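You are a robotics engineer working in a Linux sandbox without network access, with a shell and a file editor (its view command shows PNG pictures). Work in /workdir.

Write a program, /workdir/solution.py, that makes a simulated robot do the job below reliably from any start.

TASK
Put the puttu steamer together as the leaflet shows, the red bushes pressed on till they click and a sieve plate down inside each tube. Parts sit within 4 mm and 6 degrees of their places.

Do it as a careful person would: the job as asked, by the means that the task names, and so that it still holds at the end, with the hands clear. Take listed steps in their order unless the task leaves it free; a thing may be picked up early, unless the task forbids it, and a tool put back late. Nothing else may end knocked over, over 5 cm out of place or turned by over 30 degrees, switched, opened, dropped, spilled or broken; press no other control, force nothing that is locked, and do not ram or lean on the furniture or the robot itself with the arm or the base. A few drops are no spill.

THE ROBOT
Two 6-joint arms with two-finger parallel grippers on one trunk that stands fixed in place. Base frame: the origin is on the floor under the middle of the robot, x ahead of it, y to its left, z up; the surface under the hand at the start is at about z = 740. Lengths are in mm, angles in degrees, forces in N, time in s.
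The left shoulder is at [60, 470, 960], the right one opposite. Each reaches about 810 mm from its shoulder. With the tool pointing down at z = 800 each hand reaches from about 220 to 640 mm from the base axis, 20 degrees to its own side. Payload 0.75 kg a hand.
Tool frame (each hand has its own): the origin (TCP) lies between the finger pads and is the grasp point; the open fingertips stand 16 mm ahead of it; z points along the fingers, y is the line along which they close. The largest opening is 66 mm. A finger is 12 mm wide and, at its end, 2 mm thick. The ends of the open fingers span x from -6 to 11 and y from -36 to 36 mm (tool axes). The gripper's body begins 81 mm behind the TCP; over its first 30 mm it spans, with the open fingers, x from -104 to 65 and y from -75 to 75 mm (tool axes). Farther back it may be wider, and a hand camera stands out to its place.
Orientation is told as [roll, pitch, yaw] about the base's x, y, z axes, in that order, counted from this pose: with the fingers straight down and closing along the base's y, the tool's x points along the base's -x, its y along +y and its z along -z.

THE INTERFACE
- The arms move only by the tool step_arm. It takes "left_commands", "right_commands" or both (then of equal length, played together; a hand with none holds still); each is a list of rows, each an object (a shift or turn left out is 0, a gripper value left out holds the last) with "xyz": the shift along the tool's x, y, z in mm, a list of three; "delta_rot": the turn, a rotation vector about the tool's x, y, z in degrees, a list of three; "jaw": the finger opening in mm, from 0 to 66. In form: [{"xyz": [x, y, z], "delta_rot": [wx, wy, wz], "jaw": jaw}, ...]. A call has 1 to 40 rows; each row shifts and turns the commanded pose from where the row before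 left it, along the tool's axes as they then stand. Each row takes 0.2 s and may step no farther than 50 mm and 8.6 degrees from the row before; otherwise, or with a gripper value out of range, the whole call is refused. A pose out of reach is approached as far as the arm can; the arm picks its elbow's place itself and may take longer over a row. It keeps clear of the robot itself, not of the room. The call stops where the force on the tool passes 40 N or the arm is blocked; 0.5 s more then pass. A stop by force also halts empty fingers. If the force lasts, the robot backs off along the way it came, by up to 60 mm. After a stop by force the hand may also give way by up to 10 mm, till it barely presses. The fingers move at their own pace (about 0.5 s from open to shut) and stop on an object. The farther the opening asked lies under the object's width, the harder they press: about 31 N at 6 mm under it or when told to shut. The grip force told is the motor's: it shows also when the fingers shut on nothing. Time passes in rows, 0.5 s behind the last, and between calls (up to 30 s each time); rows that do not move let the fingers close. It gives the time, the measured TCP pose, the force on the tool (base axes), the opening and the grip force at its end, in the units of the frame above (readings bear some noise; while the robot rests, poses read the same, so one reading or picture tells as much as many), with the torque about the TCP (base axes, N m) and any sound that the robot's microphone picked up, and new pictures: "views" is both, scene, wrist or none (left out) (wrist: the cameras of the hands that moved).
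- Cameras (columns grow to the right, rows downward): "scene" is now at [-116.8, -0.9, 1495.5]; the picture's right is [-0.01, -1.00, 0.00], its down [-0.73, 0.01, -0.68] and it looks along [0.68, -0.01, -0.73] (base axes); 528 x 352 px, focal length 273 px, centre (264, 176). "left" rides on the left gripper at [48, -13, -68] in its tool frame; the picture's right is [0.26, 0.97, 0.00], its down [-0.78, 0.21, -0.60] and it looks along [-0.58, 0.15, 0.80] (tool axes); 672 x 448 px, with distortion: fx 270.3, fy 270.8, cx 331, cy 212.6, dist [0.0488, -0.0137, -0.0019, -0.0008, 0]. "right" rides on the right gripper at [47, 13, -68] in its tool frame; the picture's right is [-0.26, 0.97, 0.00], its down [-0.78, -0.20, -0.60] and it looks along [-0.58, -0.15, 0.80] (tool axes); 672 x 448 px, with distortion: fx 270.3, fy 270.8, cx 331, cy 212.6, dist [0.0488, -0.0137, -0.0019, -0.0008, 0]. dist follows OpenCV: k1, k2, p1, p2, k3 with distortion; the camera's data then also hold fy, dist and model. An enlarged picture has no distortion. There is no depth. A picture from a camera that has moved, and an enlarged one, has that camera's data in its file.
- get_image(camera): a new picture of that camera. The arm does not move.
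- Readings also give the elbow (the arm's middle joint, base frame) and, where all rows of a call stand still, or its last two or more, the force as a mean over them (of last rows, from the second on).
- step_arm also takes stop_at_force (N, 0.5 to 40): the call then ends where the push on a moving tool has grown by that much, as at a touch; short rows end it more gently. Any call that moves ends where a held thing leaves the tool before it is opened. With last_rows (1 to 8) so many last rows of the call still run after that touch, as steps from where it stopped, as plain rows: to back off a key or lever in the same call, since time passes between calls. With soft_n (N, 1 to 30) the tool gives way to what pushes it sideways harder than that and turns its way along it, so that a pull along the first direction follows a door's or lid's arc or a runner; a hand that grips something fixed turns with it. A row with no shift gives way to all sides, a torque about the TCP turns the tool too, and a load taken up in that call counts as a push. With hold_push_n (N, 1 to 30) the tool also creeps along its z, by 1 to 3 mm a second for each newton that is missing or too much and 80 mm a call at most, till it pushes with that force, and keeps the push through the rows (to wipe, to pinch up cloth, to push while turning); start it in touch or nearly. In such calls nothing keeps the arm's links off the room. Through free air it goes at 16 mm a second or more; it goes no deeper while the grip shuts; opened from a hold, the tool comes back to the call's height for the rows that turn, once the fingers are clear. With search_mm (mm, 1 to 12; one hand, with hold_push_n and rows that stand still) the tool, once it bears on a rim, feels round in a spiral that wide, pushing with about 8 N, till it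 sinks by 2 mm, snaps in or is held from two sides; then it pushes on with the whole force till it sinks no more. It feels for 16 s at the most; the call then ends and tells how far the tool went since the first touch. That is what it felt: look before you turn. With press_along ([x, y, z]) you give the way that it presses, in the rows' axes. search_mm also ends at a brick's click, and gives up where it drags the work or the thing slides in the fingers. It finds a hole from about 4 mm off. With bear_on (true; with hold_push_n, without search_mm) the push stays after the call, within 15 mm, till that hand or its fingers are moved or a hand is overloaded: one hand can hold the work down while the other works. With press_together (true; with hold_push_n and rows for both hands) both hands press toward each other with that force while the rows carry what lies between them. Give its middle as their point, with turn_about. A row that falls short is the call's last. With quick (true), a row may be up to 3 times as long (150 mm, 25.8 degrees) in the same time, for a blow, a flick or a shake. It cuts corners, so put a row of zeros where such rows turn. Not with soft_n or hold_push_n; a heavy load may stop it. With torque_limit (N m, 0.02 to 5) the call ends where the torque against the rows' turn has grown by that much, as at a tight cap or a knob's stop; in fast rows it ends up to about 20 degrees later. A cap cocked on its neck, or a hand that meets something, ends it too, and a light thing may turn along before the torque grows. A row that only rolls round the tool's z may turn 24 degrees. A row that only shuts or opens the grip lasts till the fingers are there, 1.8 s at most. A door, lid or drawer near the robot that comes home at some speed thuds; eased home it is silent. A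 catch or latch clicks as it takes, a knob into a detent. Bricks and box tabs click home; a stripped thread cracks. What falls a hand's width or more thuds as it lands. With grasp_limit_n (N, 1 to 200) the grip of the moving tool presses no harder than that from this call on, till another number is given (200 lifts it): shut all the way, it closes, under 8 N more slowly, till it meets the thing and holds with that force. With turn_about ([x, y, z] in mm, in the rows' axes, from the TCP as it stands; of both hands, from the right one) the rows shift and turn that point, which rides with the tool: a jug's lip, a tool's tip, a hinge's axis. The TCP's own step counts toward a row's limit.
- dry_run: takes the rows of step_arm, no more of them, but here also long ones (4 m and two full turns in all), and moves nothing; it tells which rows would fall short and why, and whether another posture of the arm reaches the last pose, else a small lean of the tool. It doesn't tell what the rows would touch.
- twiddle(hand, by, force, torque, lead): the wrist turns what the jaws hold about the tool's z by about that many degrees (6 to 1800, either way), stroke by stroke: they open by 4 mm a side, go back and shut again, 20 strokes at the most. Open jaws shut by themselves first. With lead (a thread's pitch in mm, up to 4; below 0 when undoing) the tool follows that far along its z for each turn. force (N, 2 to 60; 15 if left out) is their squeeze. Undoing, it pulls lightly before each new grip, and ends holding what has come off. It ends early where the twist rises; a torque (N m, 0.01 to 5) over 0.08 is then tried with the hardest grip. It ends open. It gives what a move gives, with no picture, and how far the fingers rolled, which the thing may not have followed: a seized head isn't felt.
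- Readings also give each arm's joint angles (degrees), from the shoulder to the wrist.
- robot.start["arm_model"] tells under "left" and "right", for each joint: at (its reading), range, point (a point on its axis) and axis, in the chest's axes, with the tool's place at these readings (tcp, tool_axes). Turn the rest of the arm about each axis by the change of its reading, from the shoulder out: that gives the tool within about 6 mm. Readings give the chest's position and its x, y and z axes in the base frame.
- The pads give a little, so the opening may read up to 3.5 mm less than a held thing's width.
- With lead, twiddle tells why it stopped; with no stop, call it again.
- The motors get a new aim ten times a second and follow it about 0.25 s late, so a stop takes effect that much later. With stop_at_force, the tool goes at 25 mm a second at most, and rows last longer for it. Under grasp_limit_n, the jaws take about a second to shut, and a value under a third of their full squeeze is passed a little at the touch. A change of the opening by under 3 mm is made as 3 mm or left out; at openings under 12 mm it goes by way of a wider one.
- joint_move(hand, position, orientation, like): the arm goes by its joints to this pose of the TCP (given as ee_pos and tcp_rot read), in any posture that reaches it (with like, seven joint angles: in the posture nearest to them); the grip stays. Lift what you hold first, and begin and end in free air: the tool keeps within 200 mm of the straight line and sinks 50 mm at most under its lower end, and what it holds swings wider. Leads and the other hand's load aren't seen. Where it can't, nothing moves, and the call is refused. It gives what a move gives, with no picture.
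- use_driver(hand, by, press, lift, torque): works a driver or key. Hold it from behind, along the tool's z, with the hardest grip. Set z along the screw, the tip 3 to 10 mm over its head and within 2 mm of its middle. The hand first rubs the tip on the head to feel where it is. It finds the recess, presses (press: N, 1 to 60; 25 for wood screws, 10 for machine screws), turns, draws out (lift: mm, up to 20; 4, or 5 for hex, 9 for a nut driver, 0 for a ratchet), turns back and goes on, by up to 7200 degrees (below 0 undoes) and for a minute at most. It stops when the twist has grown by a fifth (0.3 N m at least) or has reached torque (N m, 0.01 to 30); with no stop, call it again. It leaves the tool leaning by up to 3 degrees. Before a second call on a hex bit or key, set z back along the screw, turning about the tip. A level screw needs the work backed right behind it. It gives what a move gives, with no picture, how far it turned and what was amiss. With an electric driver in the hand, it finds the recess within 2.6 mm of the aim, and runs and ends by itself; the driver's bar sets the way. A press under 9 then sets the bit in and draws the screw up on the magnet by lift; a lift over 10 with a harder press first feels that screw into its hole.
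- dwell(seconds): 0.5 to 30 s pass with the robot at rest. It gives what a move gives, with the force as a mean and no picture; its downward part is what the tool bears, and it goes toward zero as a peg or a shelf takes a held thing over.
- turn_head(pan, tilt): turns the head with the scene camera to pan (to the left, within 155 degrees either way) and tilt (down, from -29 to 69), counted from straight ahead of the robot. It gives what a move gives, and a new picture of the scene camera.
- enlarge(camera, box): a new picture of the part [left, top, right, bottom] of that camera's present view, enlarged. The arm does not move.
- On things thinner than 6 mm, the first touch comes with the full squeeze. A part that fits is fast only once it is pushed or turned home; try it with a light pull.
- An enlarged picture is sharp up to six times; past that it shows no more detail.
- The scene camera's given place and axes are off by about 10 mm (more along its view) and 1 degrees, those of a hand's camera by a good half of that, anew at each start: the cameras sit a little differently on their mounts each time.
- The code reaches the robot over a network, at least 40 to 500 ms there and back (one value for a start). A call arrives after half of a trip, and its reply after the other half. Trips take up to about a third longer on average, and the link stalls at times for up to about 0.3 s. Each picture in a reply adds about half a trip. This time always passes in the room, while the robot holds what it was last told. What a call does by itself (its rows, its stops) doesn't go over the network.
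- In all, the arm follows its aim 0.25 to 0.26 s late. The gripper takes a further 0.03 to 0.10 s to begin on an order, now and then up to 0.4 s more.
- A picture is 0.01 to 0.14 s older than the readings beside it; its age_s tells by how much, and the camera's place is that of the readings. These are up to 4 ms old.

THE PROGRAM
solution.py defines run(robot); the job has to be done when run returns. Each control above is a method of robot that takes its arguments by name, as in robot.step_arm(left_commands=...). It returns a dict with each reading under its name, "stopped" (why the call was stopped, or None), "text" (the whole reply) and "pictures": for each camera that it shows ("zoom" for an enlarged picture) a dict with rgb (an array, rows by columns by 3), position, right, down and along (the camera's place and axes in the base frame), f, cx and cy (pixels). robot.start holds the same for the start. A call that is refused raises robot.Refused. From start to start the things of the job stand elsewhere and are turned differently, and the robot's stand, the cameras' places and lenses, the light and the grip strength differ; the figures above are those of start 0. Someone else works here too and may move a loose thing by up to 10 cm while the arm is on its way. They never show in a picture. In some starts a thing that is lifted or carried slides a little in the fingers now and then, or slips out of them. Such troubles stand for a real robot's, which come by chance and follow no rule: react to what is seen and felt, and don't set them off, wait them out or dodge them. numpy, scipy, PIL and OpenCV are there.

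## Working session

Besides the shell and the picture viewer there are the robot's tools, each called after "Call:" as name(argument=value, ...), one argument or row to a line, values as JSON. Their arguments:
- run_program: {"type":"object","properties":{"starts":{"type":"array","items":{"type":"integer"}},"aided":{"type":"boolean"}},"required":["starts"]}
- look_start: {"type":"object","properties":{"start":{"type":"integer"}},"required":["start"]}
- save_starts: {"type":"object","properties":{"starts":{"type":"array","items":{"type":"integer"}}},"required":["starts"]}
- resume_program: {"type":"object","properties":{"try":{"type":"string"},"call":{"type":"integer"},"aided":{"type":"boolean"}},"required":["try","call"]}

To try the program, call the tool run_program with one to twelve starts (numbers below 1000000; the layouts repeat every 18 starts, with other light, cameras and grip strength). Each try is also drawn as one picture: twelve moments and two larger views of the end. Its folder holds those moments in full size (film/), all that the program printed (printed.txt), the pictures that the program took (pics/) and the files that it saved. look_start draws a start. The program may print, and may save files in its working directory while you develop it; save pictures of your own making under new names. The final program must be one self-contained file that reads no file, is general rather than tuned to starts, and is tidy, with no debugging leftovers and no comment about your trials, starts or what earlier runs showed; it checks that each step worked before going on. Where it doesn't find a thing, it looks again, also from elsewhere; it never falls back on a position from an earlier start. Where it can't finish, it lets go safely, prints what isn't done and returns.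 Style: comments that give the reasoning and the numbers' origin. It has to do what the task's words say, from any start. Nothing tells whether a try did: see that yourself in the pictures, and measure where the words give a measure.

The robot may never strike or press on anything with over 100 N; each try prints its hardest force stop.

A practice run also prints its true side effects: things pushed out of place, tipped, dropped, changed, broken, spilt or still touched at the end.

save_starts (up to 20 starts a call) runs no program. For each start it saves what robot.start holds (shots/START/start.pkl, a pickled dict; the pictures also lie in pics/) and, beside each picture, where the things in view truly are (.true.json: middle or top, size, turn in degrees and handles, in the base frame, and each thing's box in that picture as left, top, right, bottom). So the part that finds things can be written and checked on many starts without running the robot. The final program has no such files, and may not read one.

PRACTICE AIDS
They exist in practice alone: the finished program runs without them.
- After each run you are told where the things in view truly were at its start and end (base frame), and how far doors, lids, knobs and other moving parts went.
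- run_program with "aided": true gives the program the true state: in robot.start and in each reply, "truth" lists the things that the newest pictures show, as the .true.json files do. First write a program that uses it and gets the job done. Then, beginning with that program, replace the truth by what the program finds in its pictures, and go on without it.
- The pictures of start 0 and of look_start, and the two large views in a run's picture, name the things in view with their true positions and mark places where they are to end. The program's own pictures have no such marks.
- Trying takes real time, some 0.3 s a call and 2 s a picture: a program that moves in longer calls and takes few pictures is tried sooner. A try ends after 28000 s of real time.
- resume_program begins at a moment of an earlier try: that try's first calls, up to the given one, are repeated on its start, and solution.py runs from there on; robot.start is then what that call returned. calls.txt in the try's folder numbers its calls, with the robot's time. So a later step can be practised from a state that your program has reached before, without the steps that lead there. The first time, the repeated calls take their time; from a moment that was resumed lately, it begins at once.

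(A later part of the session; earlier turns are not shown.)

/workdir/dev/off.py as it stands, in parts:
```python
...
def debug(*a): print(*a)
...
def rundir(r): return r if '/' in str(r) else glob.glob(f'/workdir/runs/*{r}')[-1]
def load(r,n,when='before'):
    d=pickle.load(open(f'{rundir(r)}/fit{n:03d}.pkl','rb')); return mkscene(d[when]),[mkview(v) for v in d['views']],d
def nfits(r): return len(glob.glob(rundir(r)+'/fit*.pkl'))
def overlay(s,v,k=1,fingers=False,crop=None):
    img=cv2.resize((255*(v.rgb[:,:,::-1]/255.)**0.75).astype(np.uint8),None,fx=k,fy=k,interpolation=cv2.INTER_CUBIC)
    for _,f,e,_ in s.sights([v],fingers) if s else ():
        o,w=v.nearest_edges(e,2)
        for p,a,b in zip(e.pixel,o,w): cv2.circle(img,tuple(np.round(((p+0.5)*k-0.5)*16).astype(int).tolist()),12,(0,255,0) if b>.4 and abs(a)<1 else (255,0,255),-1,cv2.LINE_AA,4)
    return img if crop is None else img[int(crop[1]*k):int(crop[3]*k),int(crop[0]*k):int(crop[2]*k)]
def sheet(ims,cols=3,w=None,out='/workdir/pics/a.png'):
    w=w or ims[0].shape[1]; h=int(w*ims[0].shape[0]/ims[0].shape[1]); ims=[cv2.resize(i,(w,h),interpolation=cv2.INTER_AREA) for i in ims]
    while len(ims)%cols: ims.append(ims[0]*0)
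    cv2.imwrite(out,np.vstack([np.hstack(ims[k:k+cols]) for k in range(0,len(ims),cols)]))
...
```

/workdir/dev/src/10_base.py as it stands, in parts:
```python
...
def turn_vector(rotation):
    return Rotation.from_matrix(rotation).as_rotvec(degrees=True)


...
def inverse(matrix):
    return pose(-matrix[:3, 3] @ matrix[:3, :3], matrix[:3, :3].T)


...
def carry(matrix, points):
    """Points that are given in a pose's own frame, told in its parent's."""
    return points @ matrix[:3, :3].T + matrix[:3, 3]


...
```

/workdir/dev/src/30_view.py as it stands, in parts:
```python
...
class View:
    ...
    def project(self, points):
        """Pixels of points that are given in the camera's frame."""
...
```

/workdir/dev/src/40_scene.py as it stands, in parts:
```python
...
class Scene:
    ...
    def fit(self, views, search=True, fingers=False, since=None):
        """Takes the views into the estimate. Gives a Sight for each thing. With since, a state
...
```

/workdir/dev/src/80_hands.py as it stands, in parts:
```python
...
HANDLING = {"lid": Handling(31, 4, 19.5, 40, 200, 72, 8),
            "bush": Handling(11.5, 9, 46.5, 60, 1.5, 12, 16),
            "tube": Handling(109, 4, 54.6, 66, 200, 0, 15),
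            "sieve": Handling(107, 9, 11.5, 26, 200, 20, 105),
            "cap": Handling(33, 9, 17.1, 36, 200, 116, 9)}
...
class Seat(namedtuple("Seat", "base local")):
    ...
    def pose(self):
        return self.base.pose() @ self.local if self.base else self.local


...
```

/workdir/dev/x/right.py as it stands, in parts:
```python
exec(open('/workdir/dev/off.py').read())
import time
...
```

Call:
run_program(
  starts=[14,23,17,10],
  aided=true,
)

```text
start 14: the program ran to its end; ended at 6723 s after 2386 calls; force stops 0; side effects: none; picture: runs/037_start14/film.png
truly, at the start (base frame, mm): steamer pot middle [422.0, 132.0, 780.0], turned -97.0 degrees; nozzle lid middle [454.0, 456.0, 762.0], turned -52.0 degrees; puttu tube middle [613.0, -40.0, 803.0], turned -48.0 degrees; sieve plate middle [576.0, 135.0, 797.0], turned -72.0 degrees; vented cap middle [252.0, 21.0, 760.0], turned -100.0 degrees; puttu tube middle [499.0, -74.0, 803.0], turned -35.0 degrees; sieve plate middle [304.0, -158.0, 797.0], turned -173.0 degrees; vented cap middle [427.0, -374.0, 760.0], turned 5.0 degrees; puttu tube middle [599.0, -265.0, 803.0], turned -148.0 degrees; sieve plate middle [412.0, -160.0, 797.0], turned -77.0 degrees; vented cap middle [268.0, -283.0, 760.0], turned 18.0 degrees; rubber bush middle [387.0, -69.0, 747.0], turned 159.0 degrees; rubber bush middle [289.0, 331.0, 747.0], turned -95.0 degrees; rubber bush middle [268.0, 434.0, 747.0], turned 113.0 degrees; leaflet middle [732.0, 275.0, 873.0], turned -92.0 degrees
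truly, at the end (base frame, mm): steamer pot middle [422.0, 132.0, 780.0], turned -97.0 degrees; nozzle lid middle [421.0, 132.0, 834.0], turned -97.0 degrees; puttu tube middle [392.0, 94.0, 886.0], turned -2.0 degrees; vented cap middle [252.0, 21.0, 760.0], turned -100.0 degrees; puttu tube middle [468.0, 126.0, 886.0], turned -40.0 degrees; sieve plate middle [402.0, 174.0, 901.0], turned 34.0 degrees; vented cap middle [427.0, -374.0, 760.0], turned 5.0 degrees; puttu tube middle [402.0, 175.0, 886.0], turned -90.0 degrees; sieve plate middle [468.0, 126.0, 901.0], turned -90.0 degrees; vented cap middle [268.0, -283.0, 760.0], turned 18.0 degrees
the bush is not where it was
the tube slipped out of the fingers
the tube slipped out of the fingers
the tube slipped out of the fingers
the sieve slipped out of the fingers
the sieve is not where it was
the sieve is not where it was
the sieve slipped out of the fingers
the sieve is not where it was
the fingers missed the sieve
the sieve is not where it was
the sieve is not where it was
the sieve is not where it was
the sieve is not where it was
the sieve is not where it was
the sieve is not where it was
the sieve is not where it was
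neither arm can bring a sieve to its place
neither arm can bring a sieve to its place
neither arm can bring a sieve to its place
neither arm can bring a sieve to its place
neither arm can bring a sieve to its place
neither arm can bring a sieve to its place
neither arm can bring a sieve to its place
neither arm can bring a sieve to its place
neither arm can bring a sieve to its place
neither arm can bring a sieve to its place
neither arm can bring a sieve to its place
neither arm can bring a sieve to its place
not in place: cap (3 of 3), sieve (1 of 3)
cpu 4464 calls 2386 MB 282

start 23: the program ran to its end; ended at 2159 s after 1430 calls; force stops 0; side effects: puttu sieve1 on the floor; picture: runs/037_start23/film.png
truly, at the start (base frame, mm): steamer pot middle [496.0, 65.0, 780.0], turned -89.0 degrees; nozzle lid middle [560.0, 285.0, 762.0], turned -70.0 degrees; puttu tube middle [631.0, -206.0, 803.0], turned -38.0 degrees; sieve plate middle [477.0, -121.0, 797.0], turned -28.0 degrees; vented cap middle [357.0, -87.0, 760.0], turned 44.0 degrees; puttu tube middle [701.0, -76.0, 803.0], turned 141.0 degrees; sieve plate middle [568.0, -89.0, 797.0], turned 146.0 degrees; vented cap middle [446.0, -250.0, 760.0], turned -98.0 degrees; puttu tube middle [732.0, -334.0, 803.0], turned 103.0 degrees; sieve plate middle [536.0, -331.0, 797.0], turned -167.0 degrees; vented cap middle [493.0, -454.0, 760.0], turned -17.0 degrees; rubber bush middle [377.0, 244.0, 747.0], turned 22.0 degrees; rubber bush middle [366.0, 381.0, 747.0], turned -50.0 degrees; rubber bush middle [473.0, 446.0, 747.0], turned -141.0 degrees
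truly, at the end (base frame, mm): steamer pot middle [496.0, 65.0, 780.0], turned -89.0 degrees; nozzle lid middle [496.0, 67.0, 834.0], turned -114.0 degrees; puttu tube middle [458.0, 40.0, 886.0], turned -152.0 degrees; sieve plate middle [448.0, -12.0, 755.0], turned -142.0 degrees; vented cap middle [354.0, -86.0, 760.0], turned 44.0 degrees; puttu tube middle [491.0, 114.0, 886.0], turned 129.0 degrees; vented cap middle [405.0, -219.0, 760.0], turned -109.0 degrees; puttu tube middle [537.0, 48.0, 886.0], turned 131.0 degrees; vented cap middle [493.0, -454.0, 760.0], turned -17.0 degrees
the bush slipped out of the fingers
the tube slipped out of the fingers
the right arm stopped: stopped in row 1 (right hand): the held thing left the tool; the commanded pose is now the measured one
the sieve slipped out of the fingers
the left arm stopped: stopped in row 8 (left hand): the held thing left the tool; the commanded pose is now the measured one
the sieve is not where it was
the sieve is not where it was
the sieve is not where it was
the sieve is not where it was
the sieve is not where it was
the sieve is not where it was
the sieve is not where it was
the sieve is not where it was
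the sieve is not where it was
the sieve is not where it was
not in place: cap (3 of 3), sieve (2 of 3)
cpu 1828 calls 1430 MB 318

start 17: the program ran to its end; ended at 1937 s after 1256 calls; force stops 0; side effects: none; picture: runs/037_start17/film.png
truly, at the start (base frame, mm): steamer pot middle [361.0, 139.0, 780.0], turned 168.0 degrees; nozzle lid middle [476.0, 422.0, 762.0], turned -76.0 degrees; puttu tube middle [567.0, 147.0, 803.0], turned 108.0 degrees; sieve plate middle [562.0, 66.0, 797.0], turned -174.0 degrees; vented cap middle [261.0, -19.0, 760.0], turned -83.0 degrees; puttu tube middle [578.0, -168.0, 803.0], turned -53.0 degrees; sieve plate middle [393.0, -144.0, 797.0], turned -148.0 degrees; vented cap middle [368.0, -38.0, 760.0], turned -64.0 degrees; puttu tube middle [460.0, -323.0, 803.0], turned 177.0 degrees; sieve plate middle [524.0, -15.0, 797.0], turned -147.0 degrees; vented cap middle [281.0, -154.0, 760.0], turned -59.0 degrees; rubber bush middle [285.0, 320.0, 747.0], turned -74.0 degrees; rubber bush middle [283.0, 421.0, 747.0], turned -35.0 degrees; rubber bush middle [397.0, 595.0, 747.0], turned -23.0 degrees; leaflet middle [785.0, 262.0, 873.0], turned -100.0 degrees
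truly, at the end (base frame, mm): steamer pot middle [361.0, 139.0, 780.0], turned 168.0 degrees; nozzle lid middle [361.0, 138.0, 834.0], turned -121.0 degrees; puttu tube middle [319.0, 114.0, 886.0], turned 27.0 degrees; sieve plate middle [482.0, 145.0, 755.0], turned -129.0 degrees; vented cap middle [261.0, -19.0, 760.0], turned -83.0 degrees; puttu tube middle [402.0, 114.0, 886.0], turned -68.0 degrees; sieve plate middle [362.0, 184.0, 901.0], turned -161.0 degrees; vented cap middle [368.0, -38.0, 760.0], turned -64.0 degrees; puttu tube middle [361.0, 185.0, 886.0], turned 164.0 degrees; sieve plate middle [402.0, 115.0, 901.0], turned 137.0 degrees; vented cap middle [281.0, -154.0, 760.0], turned -59.0 degrees
the tube slipped out of the fingers
the tube slipped out of the fingers
the left arm stopped: out of reach
the sieve slipped out of the fingers
neither arm can bring a sieve to its place
neither arm can bring a sieve to its place
neither arm can bring a sieve to its place
neither arm can bring a sieve to its place
neither arm can bring a sieve to its place
neither arm can bring a sieve to its place
neither arm can bring a sieve to its place
neither arm can bring a sieve to its place
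neither arm can bring a sieve to its place
neither arm can bring a sieve to its place
neither arm can bring a sieve to its place
neither arm can bring a sieve to its place
not in place: cap (3 of 3), sieve (1 of 3)
cpu 920 calls 1256 MB 283

start 10: the program ran to its end; ended at 2366 s after 1679 calls; force stops 0; side effects: none; picture: runs/037_start10/film.png
truly, at the start (base frame, mm): steamer pot middle [406.0, 12.0, 780.0], turned -92.0 degrees; nozzle lid middle [494.0, 268.0, 762.0], turned -123.0 degrees; puttu tube middle [495.0, -195.0, 803.0], turned -76.0 degrees; sieve plate middle [559.0, -43.0, 797.0], turned -125.0 degrees; vented cap middle [450.0, -460.0, 760.0], turned -36.0 degrees; puttu tube middle [300.0, -367.0, 803.0], turned -15.0 degrees; sieve plate middle [282.0, -248.0, 797.0], turned -42.0 degrees; vented cap middle [685.0, -75.0, 760.0], turned 55.0 degrees; puttu tube middle [493.0, -283.0, 803.0], turned 72.0 degrees; sieve plate middle [381.0, -311.0, 797.0], turned 92.0 degrees; vented cap middle [410.0, -156.0, 760.0], turned -90.0 degrees; rubber bush middle [257.0, 115.0, 747.0], turned 159.0 degrees; rubber bush middle [311.0, 219.0, 747.0], turned 174.0 degrees; rubber bush middle [306.0, 373.0, 747.0], turned -98.0 degrees; leaflet middle [749.0, 213.0, 873.0], turned -95.0 degrees
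truly, at the end (base frame, mm): steamer pot middle [406.0, 12.0, 780.0], turned -92.0 degrees; nozzle lid middle [406.0, 12.0, 834.0], turned -138.0 degrees; puttu tube middle [360.0, 2.0, 886.0], turned 56.0 degrees; sieve plate middle [360.0, 2.0, 901.0], turned 133.0 degrees; vented cap middle [420.0, 57.0, 960.0], turned 84.0 degrees; puttu tube middle [420.0, 57.0, 886.0], turned 147.0 degrees; sieve plate middle [420.0, 56.0, 901.0], turned 0.0 degrees; vented cap middle [359.0, 3.0, 960.0], turned 25.0 degrees; puttu tube middle [437.0, -23.0, 886.0], turned 116.0 degrees; sieve plate middle [437.0, -22.0, 901.0], turned 32.0 degrees; vented cap middle [437.0, -23.0, 960.0], turned -166.0 degrees
the bush is not where it was
the tube slipped out of the fingers
the tube slipped out of the fingers
the tube slipped out of the fingers
the sieve slipped out of the fingers
the steamer is put together
cpu 737 calls 1679 MB 284
```

```bash
cd /workdir/runs; for s in 14 23 17 10; do echo == $s; awk '/FORCED/{f=1} f' 037_start$s/debug.txt | grep "route\|FORCED\|TROUBLE\|truth\|detect\|at seat\|unseen" | cut -c1-190 | head -48; done
```

```text
== 14
[522] FORCED SLIP on the way tube 1
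[523] TROUBLE the tube slipped out of the fingers
[535] detect scene tube 0.99 [494. -76.] False
[535] truth []
[535] route tube [495. -77.]  2.7 left 43 [464. 123. 822.]
[575] FORCED SLIP on the way tube 3
[576] TROUBLE the tube slipped out of the fingers
[588] detect scene tube 0.98 [482. -62.] False
[588] truth []
[588] route tube [482. -62.]  2.5 left 34 [464. 123. 822.]
[628] FORCED SLIP on the way tube 6
[629] TROUBLE the tube slipped out of the fingers
[641] detect scene tube 0.97 [450.  -2.] False
[641] truth []
[641] route tube [451.  -2.]  0.6 left 19 [464. 123. 822.]
[717] route tube [ 596. -268.]  5.2 right 15 [330. -30. 740.]
[786] route tube [330. -29.]  0.1 left 11 [398. 171. 822.]
[868] route tube [609. -44.]  2.7 right 43 [389.  90. 822.]
[945] route sieve [572. 131.]  3.6 left 25 [464. 123. 844.]
[986] FORCED SLIP on the way sieve 3
[987] TROUBLE the sieve slipped out of the fingers
[1006] at seat? sieve Sight(due=np.float64(25.0), found=np.float64(17.44771909713745)) [-2.66 -2.02  2.8 ] 15.3865488573136
[1006] truth [('sieve', [531.0, 157.0, 797.0], 43)]
[1007] route sieve [460. 123.]  17.6 left 50 [270. 270. 740.]
[1019] TROUBLE the sieve is not where it was
[1042] at seat? sieve Sight(due=np.float64(27.0), found=np.float64(12.0)) [0. 0. 0.] 0.0
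[1114] detect left sieve 0.64 [576. 148.] False
[1114] truth [('sieve', [531.0, 157.0, 797.0], 43)]
[1115] route sieve [578. 147.]  4.5 left 25 [464. 123. 844.]
[1127] TROUBLE the sieve is not where it was
[1150] at seat? sieve Sight(due=np.float64(27.0), found=np.float64(12.340705871582031)) [0. 0. 0.] 0.0
[1222] detect left sieve 0.63 [577. 148.] False
[1222] truth [('sieve', [531.0, 157.0, 797.0], 43)]
[1223] route sieve [ 301. -163.]  7.3 left 34 [464. 123. 844.]
[1259] FORCED SLIP on the way sieve 2
[1260] TROUBLE the sieve slipped out of the fingers
[1272] detect scene sieve 0.65 [ 305. -196.] True
[1272] truth [('sieve', [531.0, 157.0, 797.0], 43), ('sieve', [320.0, -245.0, 755.0], 99)]
[1272] route sieve [578. 147.]  8.8 left 19 [464. 123. 844.]
[1284] TROUBLE the sieve is not where it was
[1307] at seat? sieve Sight(due=np.float64(27.0), found=np.float64(15.0)) [ 0.19 -1.58 11.38] 7.478634167557947
[1307] truth [('sieve', [531.0, 157.0, 797.0], 43), ('sieve', [320.0, -245.0, 755.0], 99)]
[1308] route sieve [462. 121.]  13.3 left 34 [464. 123. 844.]
[1340] TROUBLE the fingers missed the sieve
[1348] route sieve [463. 123.]  16.5 left 34 [463. 123. 844.]
[1360] TROUBLE the sieve is not where it was
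[1383] at seat? sieve Sight(due=np.float64(25.0), found=np.float64(17.536684036254883)) [-2.44 -2.22  2.78] 15.338535677411278
[1383] truth [('sieve', [531.0, 157.0, 797.0], 43), ('sieve', [320.0, -245.0, 755.0], 99)]
== 23
[514] FORCED SLIP on the way tube 3
[515] TROUBLE the tube slipped out of the fingers
[527] unseen cap [ 446. -245.] Sight(due=np.float64(71.0), found=np.float64(10.285926818847656))
[527] detect scene cap 0.98 [ 420. -224.] False
[527] detect scene tube 0.89 [ 573. -241.] True
[527] truth [('tube', [511.0, -257.0, 767.0], 90)]
[527] route tube [ 734. -326.]  7.3 right 55 [536.  53. 822.]
[610] route tube [700. -68.]  11.1 right 61 [488. 119. 822.]
[691] route tube [ 572. -240.] LYING 8.8 right -80 [ 450. -360.  740.]
[730] TROUBLE the right arm stopped: stopped in row 1 (right hand): the held thing left the tool; the commanded pose is now the measured one
[747] unseen cap [ 420. -224.] Sight(due=np.float64(72.0), found=np.float64(5.130958080291748))
[747] detect scene cap 0.96 [ 406. -214.] False
[747] detect scene tube 0.88 [ 567. -195.] True
[747] truth [('tube', [505.0, -209.0, 768.0], 90)]
[747] route tube [ 566. -194.] LYING 3.5 right 44 [ 600. -210.  740.]
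[821] route tube [ 601. -209.]  1.5 right 34 [455.  43. 822.]
[903] route sieve [ 476. -117.]  14.8 left 43 [537.  53. 843.]
[937] FORCED SLIP on the way sieve 5
[938] TROUBLE the sieve slipped out of the fingers
[950] unseen cap [355. -84.] Sight(due=np.float64(75.0), found=np.float64(19.0))
[950] detect scene cap 1.0 [352. -84.] False
[950] detect scene sieve 0.71 [491. -40.] True
[950] truth [('sieve', [448.0, -12.0, 755.0], 99)]
[950] route sieve [ 537. -327.]  20.0 right 11 [ 450. -120.  740.]
[1014] route sieve [ 449. -120.]  14.9 left 43 [537.  53. 843.]
[1103] route sieve [567. -85.]  8.7 right 34 [360. 120. 740.]
[1169] route sieve [361. 120.]  2.3 left 25 [488. 118. 843.]
[1205] TROUBLE the left arm stopped: stopped in row 8 (left hand): the held thing left the tool; the commanded pose is now the measured one
[1217] detect scene sieve 0.69 [239. -95.] True
[1217] truth [('sieve', [448.0, -12.0, 755.0], 99)]
[1217] route sieve [239. -95.] LYING 36.3 right 98 [ 570. -330.  740.]
[1223] TROUBLE the sieve is not where it was
[1239] detect scene sieve 0.7 [239. -95.] True
[1239] truth [('sieve', [448.0, -12.0, 755.0], 99)]
[1239] route sieve [239. -95.] LYING 37.6 left 98 [360. 210. 740.]
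[1245] TROUBLE the sieve is not where it was
[1261] detect scene sieve 0.68 [239. -95.] True
[1261] truth [('sieve', [448.0, -12.0, 755.0], 99)]
[1261] route sieve [239. -95.] LYING 44.1 right 98 [ 570. -330.  740.]
[1267] TROUBLE the sieve is not where it was
[1283] detect scene sieve 0.69 [241. -95.] True
[1283] truth [('sieve', [448.0, -12.0, 755.0], 99)]
[1283] route sieve [241. -96.] LYING 44.9 left 98 [360. 210. 740.]
[1289] TROUBLE the sieve is not where it was
[1305] detect scene sieve 0.69 [239. -95.] True
[1305] truth [('sieve', [448.0, -12.0, 755.0], 99)]
[1305] route sieve [239. -95.] LYING 46.3 left -98 [311. 183. 764.]
[1311] TROUBLE the sieve is not where it was
== 17
[499] FORCED SLIP on the way tube 3
[500] TROUBLE the tube slipped out of the fingers
[512] detect scene tube 0.87 [570. 146.] False
[512] truth []
[512] route tube [570. 147.]  0.5 left 19 [403. 114. 822.]
[552] FORCED SLIP on the way tube 2
[553] TROUBLE the tube slipped out of the fingers
[565] detect scene tube 0.72 [546. 165.] True
[565] truth [('tube', [496.0, 203.0, 768.0], 90)]
[565] route tube [ 580. -167.]  2.4 right 43 [403. 114. 822.]
[641] route tube [ 463. -322.]  8.0 right 11 [480. -90. 740.]
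[710] route tube [481. -90.]  2.8 left 43 [362. 185. 823.]
[787] route tube [545. 164.] LYING 11.1 left 53 [300. 330. 740.]
[789] TROUBLE the left arm stopped: out of reach
[793] route tube [545. 164.] LYING 11.4 left -53 [270. 420. 740.]
[865] route tube [270. 420.]  3.7 left 25 [321. 115. 823.]
[945] route sieve [563.  66.]  2.2 left 25 [403. 115. 843.]
[980] FORCED SLIP on the way sieve 4
[981] TROUBLE the sieve slipped out of the fingers
[1000] at seat? sieve Sight(due=np.float64(25.0), found=np.float64(8.564800500869751)) [0. 0. 0.] 0.0
[1072] detect left sieve 0.62 [522. 103.] True
[1072] truth [('sieve', [482.0, 145.0, 755.0], 99)]
[1073] route sieve [525. -15.]  5.2 left 34 [403. 115. 843.]
[1159] route sieve [ 395. -144.]  6.0 left 34 [363. 184. 844.]
[1243] TROUBLE neither arm can bring a sieve to its place
[1244] TROUBLE neither arm can bring a sieve to its place
[1245] TROUBLE neither arm can bring a sieve to its place
[1246] TROUBLE neither arm can bring a sieve to its place
[1247] TROUBLE neither arm can bring a sieve to its place
[1248] TROUBLE neither arm can bring a sieve to its place
[1249] TROUBLE neither arm can bring a sieve to its place
[1250] TROUBLE neither arm can bring a sieve to its place
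[1251] TROUBLE neither arm can bring a sieve to its place
[1252] TROUBLE neither arm can bring a sieve to its place
[1253] TROUBLE neither arm can bring a sieve to its place
[1254] TROUBLE neither arm can bring a sieve to its place
== 10
[533] FORCED SLIP on the way tube 5
[534] TROUBLE the tube slipped out of the fingers
[546] detect scene tube 0.98 [ 496. -282.] False
[546] truth []
[546] route tube [ 500. -196.]  1.0 right 25 [443. -24. 822.]
[586] FORCED SLIP on the way tube 0
[587] TROUBLE the tube slipped out of the fingers
[599] detect scene tube 0.99 [ 500. -196.] False
[599] truth []
[599] route tube [ 500. -196.]  1.3 right 25 [443. -24. 822.]
[639] FORCED SLIP on the way tube 5
[640] TROUBLE the tube slipped out of the fingers
[652] detect scene tube 0.81 [ 440. -224.] True
[652] truth [('tube', [380.0, -251.0, 768.0], 90)]
[652] route tube [ 497. -282.]  3.9 right 43 [443. -24. 822.]
[728] route tube [ 305. -368.]  3.8 right 34 [426.  56. 822.]
[804] route tube [ 440. -224.] LYING 12.1 right -116 [ 507. -392.  768.]
[877] route tube [ 507. -392.] LYING 3.1 right 44 [ 540. -330.  740.]
[951] route tube [ 541. -330.]  0.4 right 15 [365.   2. 822.]
[1027] route sieve [564. -45.]  6.7 right 34 [443. -23. 843.]
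[1068] FORCED SLIP on the way sieve 3
[1069] TROUBLE the sieve slipped out of the fingers
[1081] detect scene sieve 0.87 [ 509. -114.] True
[1081] truth [('sieve', [492.0, -166.0, 755.0], 99)]
[1081] route sieve [ 385. -313.]  7.7 right 34 [442. -23. 844.]
[1168] route sieve [ 286. -249.]  7.4 right 0 [270. -90. 740.]
[1232] route sieve [270. -90.]  1.9 left 25 [426.  57. 843.]
[1318] route sieve [ 510. -113.] LYING 11.7 right 71 [ 270. -120.  740.]
[1387] route sieve [ 271. -119.]  2.1 left 25 [365.   2. 844.]
[1478] route cap [ 415. -157.]  3.0 right 34 [442. -23. 940.]
[1544] route cap [ 454. -461.]  2.3 right 34 [425.  57. 939.]
[1608] route cap [689. -76.]  19.3 right 61 [364.   2. 940.]
```

```bash
cd /workdir/runs; for d in 02[5-9]_* 03*; do [ -f $d/debug.txt ] || continue; n=$(grep -c "route" $d/debug.txt); echo -n "$d routes=$n: "; awk '/FORCED/{f=NR} /route/{r=$3} /TROUBLE.*(slipped|left the tool)/{ if(!(f && NR-f<4)) printf "%s%s ", $1, r } /jumped/{printf "j-%s ", $3}' $d/debug.txt; echo; done; grep -A3 -B8 "^\[730\] TROUBLE" 037_start23/debug.txt | cut -c1-250; grep -B8 "^\[1205\] TROUBLE" 037_start23/debug.txt | cut -c1-250
```

```text
025_start10 routes=11: j-bush j-bush j-tube j-tube j-sieve j-sieve 
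025_start11 routes=14: j-lid 
025_start2 routes=17: j-lid 
025_start5 routes=14: j-lid j-bush 
025_start6 routes=14: j-lid j-lid 
025_start7 routes=11: 
025_start8 routes=16: j-lid j-lid 
025_start9 routes=16: 
026_start7 routes=0: 
027_start10 routes=0: 
027_start28 routes=0: 
027_start7 routes=0: 
028_start25 routes=1: 
028_start43 routes=1: 
028_start61 routes=1: 
028_start7 routes=1: j-cap 
028_start79 routes=1: 
030_start10 routes=0: 
030_start12 routes=0: 
030_start13 routes=0: 
030_start14 routes=17: 
030_start15 routes=0: 
030_start16 routes=15: j-lid j-lid 
030_start17 routes=21: 
030_start23 routes=19: j-bush j-tube j-cap 
030_start25 routes=15: 
030_start28 routes=14: 
030_start5 routes=0: 
030_start7 routes=1: [228]lid 
031_start10 routes=14: 
031_start12 routes=2: j-lid 
031_start13 routes=16: 
031_start15 routes=17: j-bush j-cap 
031_start16 routes=10: j-bush 
031_start17 routes=13: 
031_start25 routes=13: j-lid j-tube j-tube 
031_start7 routes=12: j-bush j-bush j-tube j-tube [988]sieve 
034_start19 routes=18: j-tube 
034_start21 routes=17: j-lid 
034_start27 routes=19: j-bush j-lid 
034_start30 routes=18: j-bush 
034_start34 routes=13: 
034_start41 routes=7: 
035_start11 routes=15: j-lid 
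035_start2 routes=20: j-lid 
035_start34 routes=8: j-lid [824]tube 
035_start41 routes=18: j-lid j-lid j-bush j-tube [896]sieve 
035_start6 routes=18: j-lid j-tube j-tube j-tube 
035_start8 routes=19: j-lid j-tube j-tube 
036_start0 routes=12: j-bush j-tube j-tube [1063]sieve 
036_start3 routes=20: 
036_start34 routes=15: j-bush [1452]sieve 
036_start4 routes=9: j-bush j-bush 
036_start41 routes=21: j-bush 
036_start9 routes=8: [741]tube 
037_start10 routes=22: j-tube 
037_start14 routes=29: j-tube j-tube j-sieve j-sieve j-sieve 
037_start17 routes=15: j-lid 
037_start23 routes=25: [302]bush j-bush j-lid j-bush [730]tube j-tube [1205]sieve 
[680] rests at 0.4
[690] fit63 tube err[ 1.9 -2.5  0.2] true tilt 0 foot [824.0, 949.0] lean 0.2 z 822.8 | *tube:0.53/149
[690] sits tube [0.19 0.74 0.58] 0.2
[691] route tube [ 572. -240.] LYING 8.8 right -80 [ 450. -360.  740.]
[697] fit64 tube err[ 4.7 -1.5  1.6] true tilt 90 foot [729.0, 806.0] lean 90.1 z 767.8 | *tube:0.59/463
[711] fit65 tube err[ 4.9 -1.6  1.4] true tilt 90 foot [729.0, 806.0] lean 90.1 z 767.7 | *tube:0.56/356
[725] width 55.5 off [ 0.62 -0.05 -0.62]
[730] >> stopped in row 1 (right hand): the held thing left the tool; the commanded pose is now the measured one
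[730] TROUBLE the right arm stopped: stopped in row 1 (right hand): the held thing left the tool; the commanded pose is now the measured one
[747] unseen cap [ 420. -224.] Sight(due=np.float64(72.0), found=np.float64(5.130958080291748))
[747] detect scene cap 0.96 [ 406. -214.] False
[747] detect scene tube 0.88 [ 567. -195.] True
[1168] fit97 sieve err[ 1.4 -3.2  0.7] true tilt 0 foot [740.0, 854.0] lean 0.0 z 740.0 | *sieve:1.00/68
[1169] route sieve [361. 120.]  2.3 left 25 [488. 118. 843.]
[1175] fit98 sieve err[ 1.4 -3.2  0.8] true tilt 0 foot [740.0, 854.0] lean 0.0 z 740.0 | sieve:0.29/12 *sieve:1.00/70 pot:0.09/11 tube:0.46/80 tube:0.41/76
[1188] fit99 sieve err[ 1.5 -3.2  0.8] true tilt 0 foot [740.0, 854.0] lean 0.1 z 740.0 | *sieve:0.97/40
[1195] width 11.4 off [0.11 0.38 0.77]
[1204] fit100 sieve err[ 0.9 -3.6  0.4] true tilt 0 foot [785.0, 899.0] lean 0.2 z 784.6 | *sieve:0.98/87
[1205] >> heard: thud, thud
[1205] >> stopped in row 8 (left hand): the held thing left the tool; the commanded pose is now the measured one
[1205] TROUBLE the left arm stopped: stopped in row 8 (left hand): the held thing left the tool; the commanded pose is now the measured one
```

View /workdir/runs/037_start23/film.png

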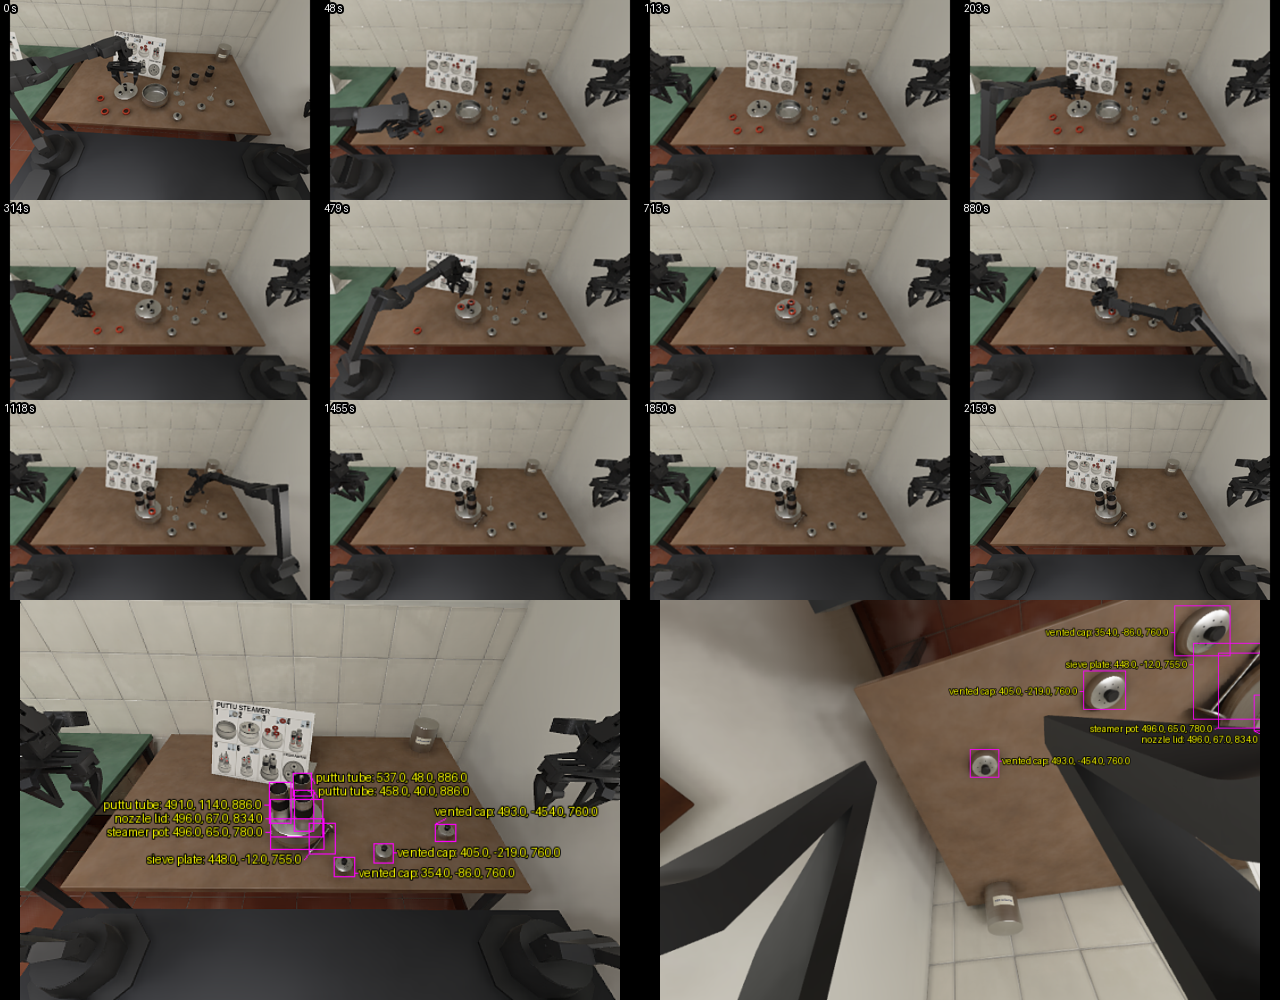

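```bash
cd /workdir/dev; cat slide.py | head -30; cat > x/slides.py <<'E'
exec(open('/workdir/dev/off.py').read())
import re
for r in sorted(glob.glob('/workdir/runs/03[0-7]_*')):
    if not os.path.exists(r+'/debug.txt') or nfits(r)<40: continue
    txt=open(r+'/debug.txt').read()
    fits=[int(m) for m in re.findall(r'\] fit(\d+) ',txt)]
    out=[]; n=0
    for k in fits:
        try: d=pickle.load(open(f'{r}/fit{k:03d}.pkl','rb'))
        except Exception: continue
        B,A=d['before']['frames'],d['after']['frames']
        for i,(p,l,name,live) in enumerate(A):
            if name and live and p in(9,18):
                n+=1
                h0=B[p][1]@B[i][1]; h1=A[p][1]@A[i][1]; g=HANDLING[name].height*Z
                dv=(carry(h1,g)-carry(h0,g))@h0[:3,:3]; da=turn_vector(h0[:3,:3].T@h1[:3,:3])
                if np.linalg.norm(dv)>2.5 or np.linalg.norm(da[:2])>4: out.append(f"[{d['n']}]{name}{np.round(dv).astype(int).tolist()}a{np.linalg.norm(da[:2]):.0f}")
    print(r[-12:].strip('/s'),n,' '.join(out).replace(', ',','))
E
python3 x/slides.py
```

```text
from off import *
for r in sys.argv[1:]:
  for d in sorted(glob.glob(f'/workdir/runs/*{r}*')):
    out={}
    for n in range(22,nfits(d)+1):
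        D=pickle.load(open(f'{d}/fit{n:03d}.pkl','rb')); a,b=mkscene(D['before']),mkscene(D['after'])
        for t,u in zip(a.things,b.things):
            if t.parent in a.grips.values():
                A,B=t.parent.local@t.local,u.parent.local@u.local; p=carry(inverse(A),pad_of(t.shape)); dp=carry(B,p)-pad_of(t.shape); dr=turn_vector(B[:3,:3]@A[:3,:3].T)
                out.setdefault(t.shape.name,[]).append(np.r_[dp,dr,n])
    print(d[-10:])
    for k,v in out.items():
        v=np.array(v); print(' ',k,'rms',np.sqrt((v[:,:6]**2).mean(0)).round(1),'big',*[f"{x[6]:.0f}:{np.round(x[:6]).astype(int).tolist()}" for x in v if np.abs(x[:3]).max()>2 or np.abs(x[3:5]).max()>3])
030_start14 32 
030_start16 4 [262]lid[-2,-1,0]a1
030_start17 2 [444]lid[1,-2,0]a0
030_start23 32 [426]bush[-1,0,-4]a1
030_start25 6 
030_start28 28 
030_start7 2 
031_start10 28 
031_start12 5 
031_start13 32 
031_start15 32 [343]bush[0,0,-4]a1 [1378]cap[0,0,-5]a1
031_start16 19 
031_start17 26 
031_start25 26 
031_start7 22 [385]bush[0,0,-5]a1 [486]bush[1,0,-7]a1 [745]tube[0,1,-16]a1
034_start19 37 [1118]sieve[1,0,-6]a1
034_start21 34 
034_start27 36 [354]bush[0,0,-4]a1 [1073]sieve[-1,-1,-6]a1
034_start30 34 
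034_start34 8 
034_start41 15 
035_start11 28 
035_start2 40 [369]bush[1,0,1]a5
035_start34 14 
035_start41 36 [809]tube[0,0,0]a4
035_start6 34 [797]tube[1,0,-17]a2
035_start8 40 [907]tube[0,0,-18]a1 [1047]sieve[1,0,2]a1
036_start0 20 [547]bush[0,0,-4]a4 [707]tube[-2,1,-21]a1 [826]tube[0,0,-17]a3
036_start3 14 
036_start34 22 [609]bush[0,0,-7]a1 [1123]sieve[0,0,-5]a1
036_start4 14 
036_start41 34 
036_start9 11 
037_start10 38 
037_start14 29 
037_start17 25 
037_start23 24 
```

```bash
cd /workdir/dev; cat /tmp/a.py | head -40; cat > x/v1.py <<'E'
exec(open('/workdir/dev/off.py').read())
ims=[]
def find(r,call):
    for n in range(nfits(r),0,-1):
        d=pickle.load(open(f'{rundir(r)}/fit{n:03d}.pkl','rb'))
        if d['n']<=call: return n
for r,call,p in (('037_start23',1217,(260,-95,750)),('037_start23',1217,(448,-12,750)),('037_start14',1272,(320,-245,750)),('037_start10',1081,(492,-166,750)),('037_start17',1072,(482,145,755)),('037_start14',1114,(531,157,797))):
    n=find(r,call); s,vs,d=load(r,n,'after'); v=vs[0]; eye=s.cameras[v.camera].pose(v.joints); u,w=v.project(carry(inverse(eye),np.array(p,float)))
    u=np.clip(u,105,v.size[0]-105); w=np.clip(w,80,v.size[1]-80)
    ims.append(overlay(s,v,2,crop=(u-105,w-80,u+105,w+80))); print(r,n,v.camera)
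sheet(ims,3,420)
E
python3 x/v1.py
```

```text
exec(open('/workdir/dev/off.py').read())
import time
cv2.setNumThreads(1)
D=pickle.load(open('/workdir/dev/lying.pkl','rb'))
for r,name,p,vs in D[int(sys.argv[1])::2]:
    sh=SH[name]; k=0
    for sd,w in vs:
        if w['camera']!='scene':
            k+=1
            if k>2: continue
        s=mkscene(sd); v=mkview(w); s.known_table=1; t0=time.process_time()
        for t in list(s.loose()):
            if t.shape is sh and np.linalg.norm(t.pose()[:2,3]-p[:2])<70 and r=='036_start3': s.forget(t)
        box=TABLE_BOX if v.camera=='scene' else (p[0]-100,p[0]+120,p[1]-130,p[1]+110)
        C=sorted(candidates(s,v,sh,box),key=lambda c:-c[0]); eye=s.cameras[v.camera].pose(v.joints)[:3,3]; out=[]
        for share,P in C:
            ax=axis_of(sh,P); shown,needed=(ax[3],-10) if lies(P) else (ax[-(sh is not SIEVE)],size_of(sh)[0]-12)
            ok=room_at(s,ax)>needed and not is_behind_leaflet(s,ax[3]) and not s.hidden(v.joints,v.jaws,eye,shown[None])[0]
            key=('L' if lies(P) else 'U',int(np.linalg.norm(ax[3,:2]-p[:2])//15*15),int(round(bearing(P[:,2])/30)*30) if lies(P) else 0)
            if ok and key not in [o[1] for o in out]: out.append((round(float(share),2),key))
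        print(r,name,v.camera,round(time.process_time()-t0),'s',out[:4],flush=True)
037_start23 102 scene
037_start23 102 scene
037_start14 160 scene
037_start10 98 scene
037_start17 112 left
037_start14 127 left
```

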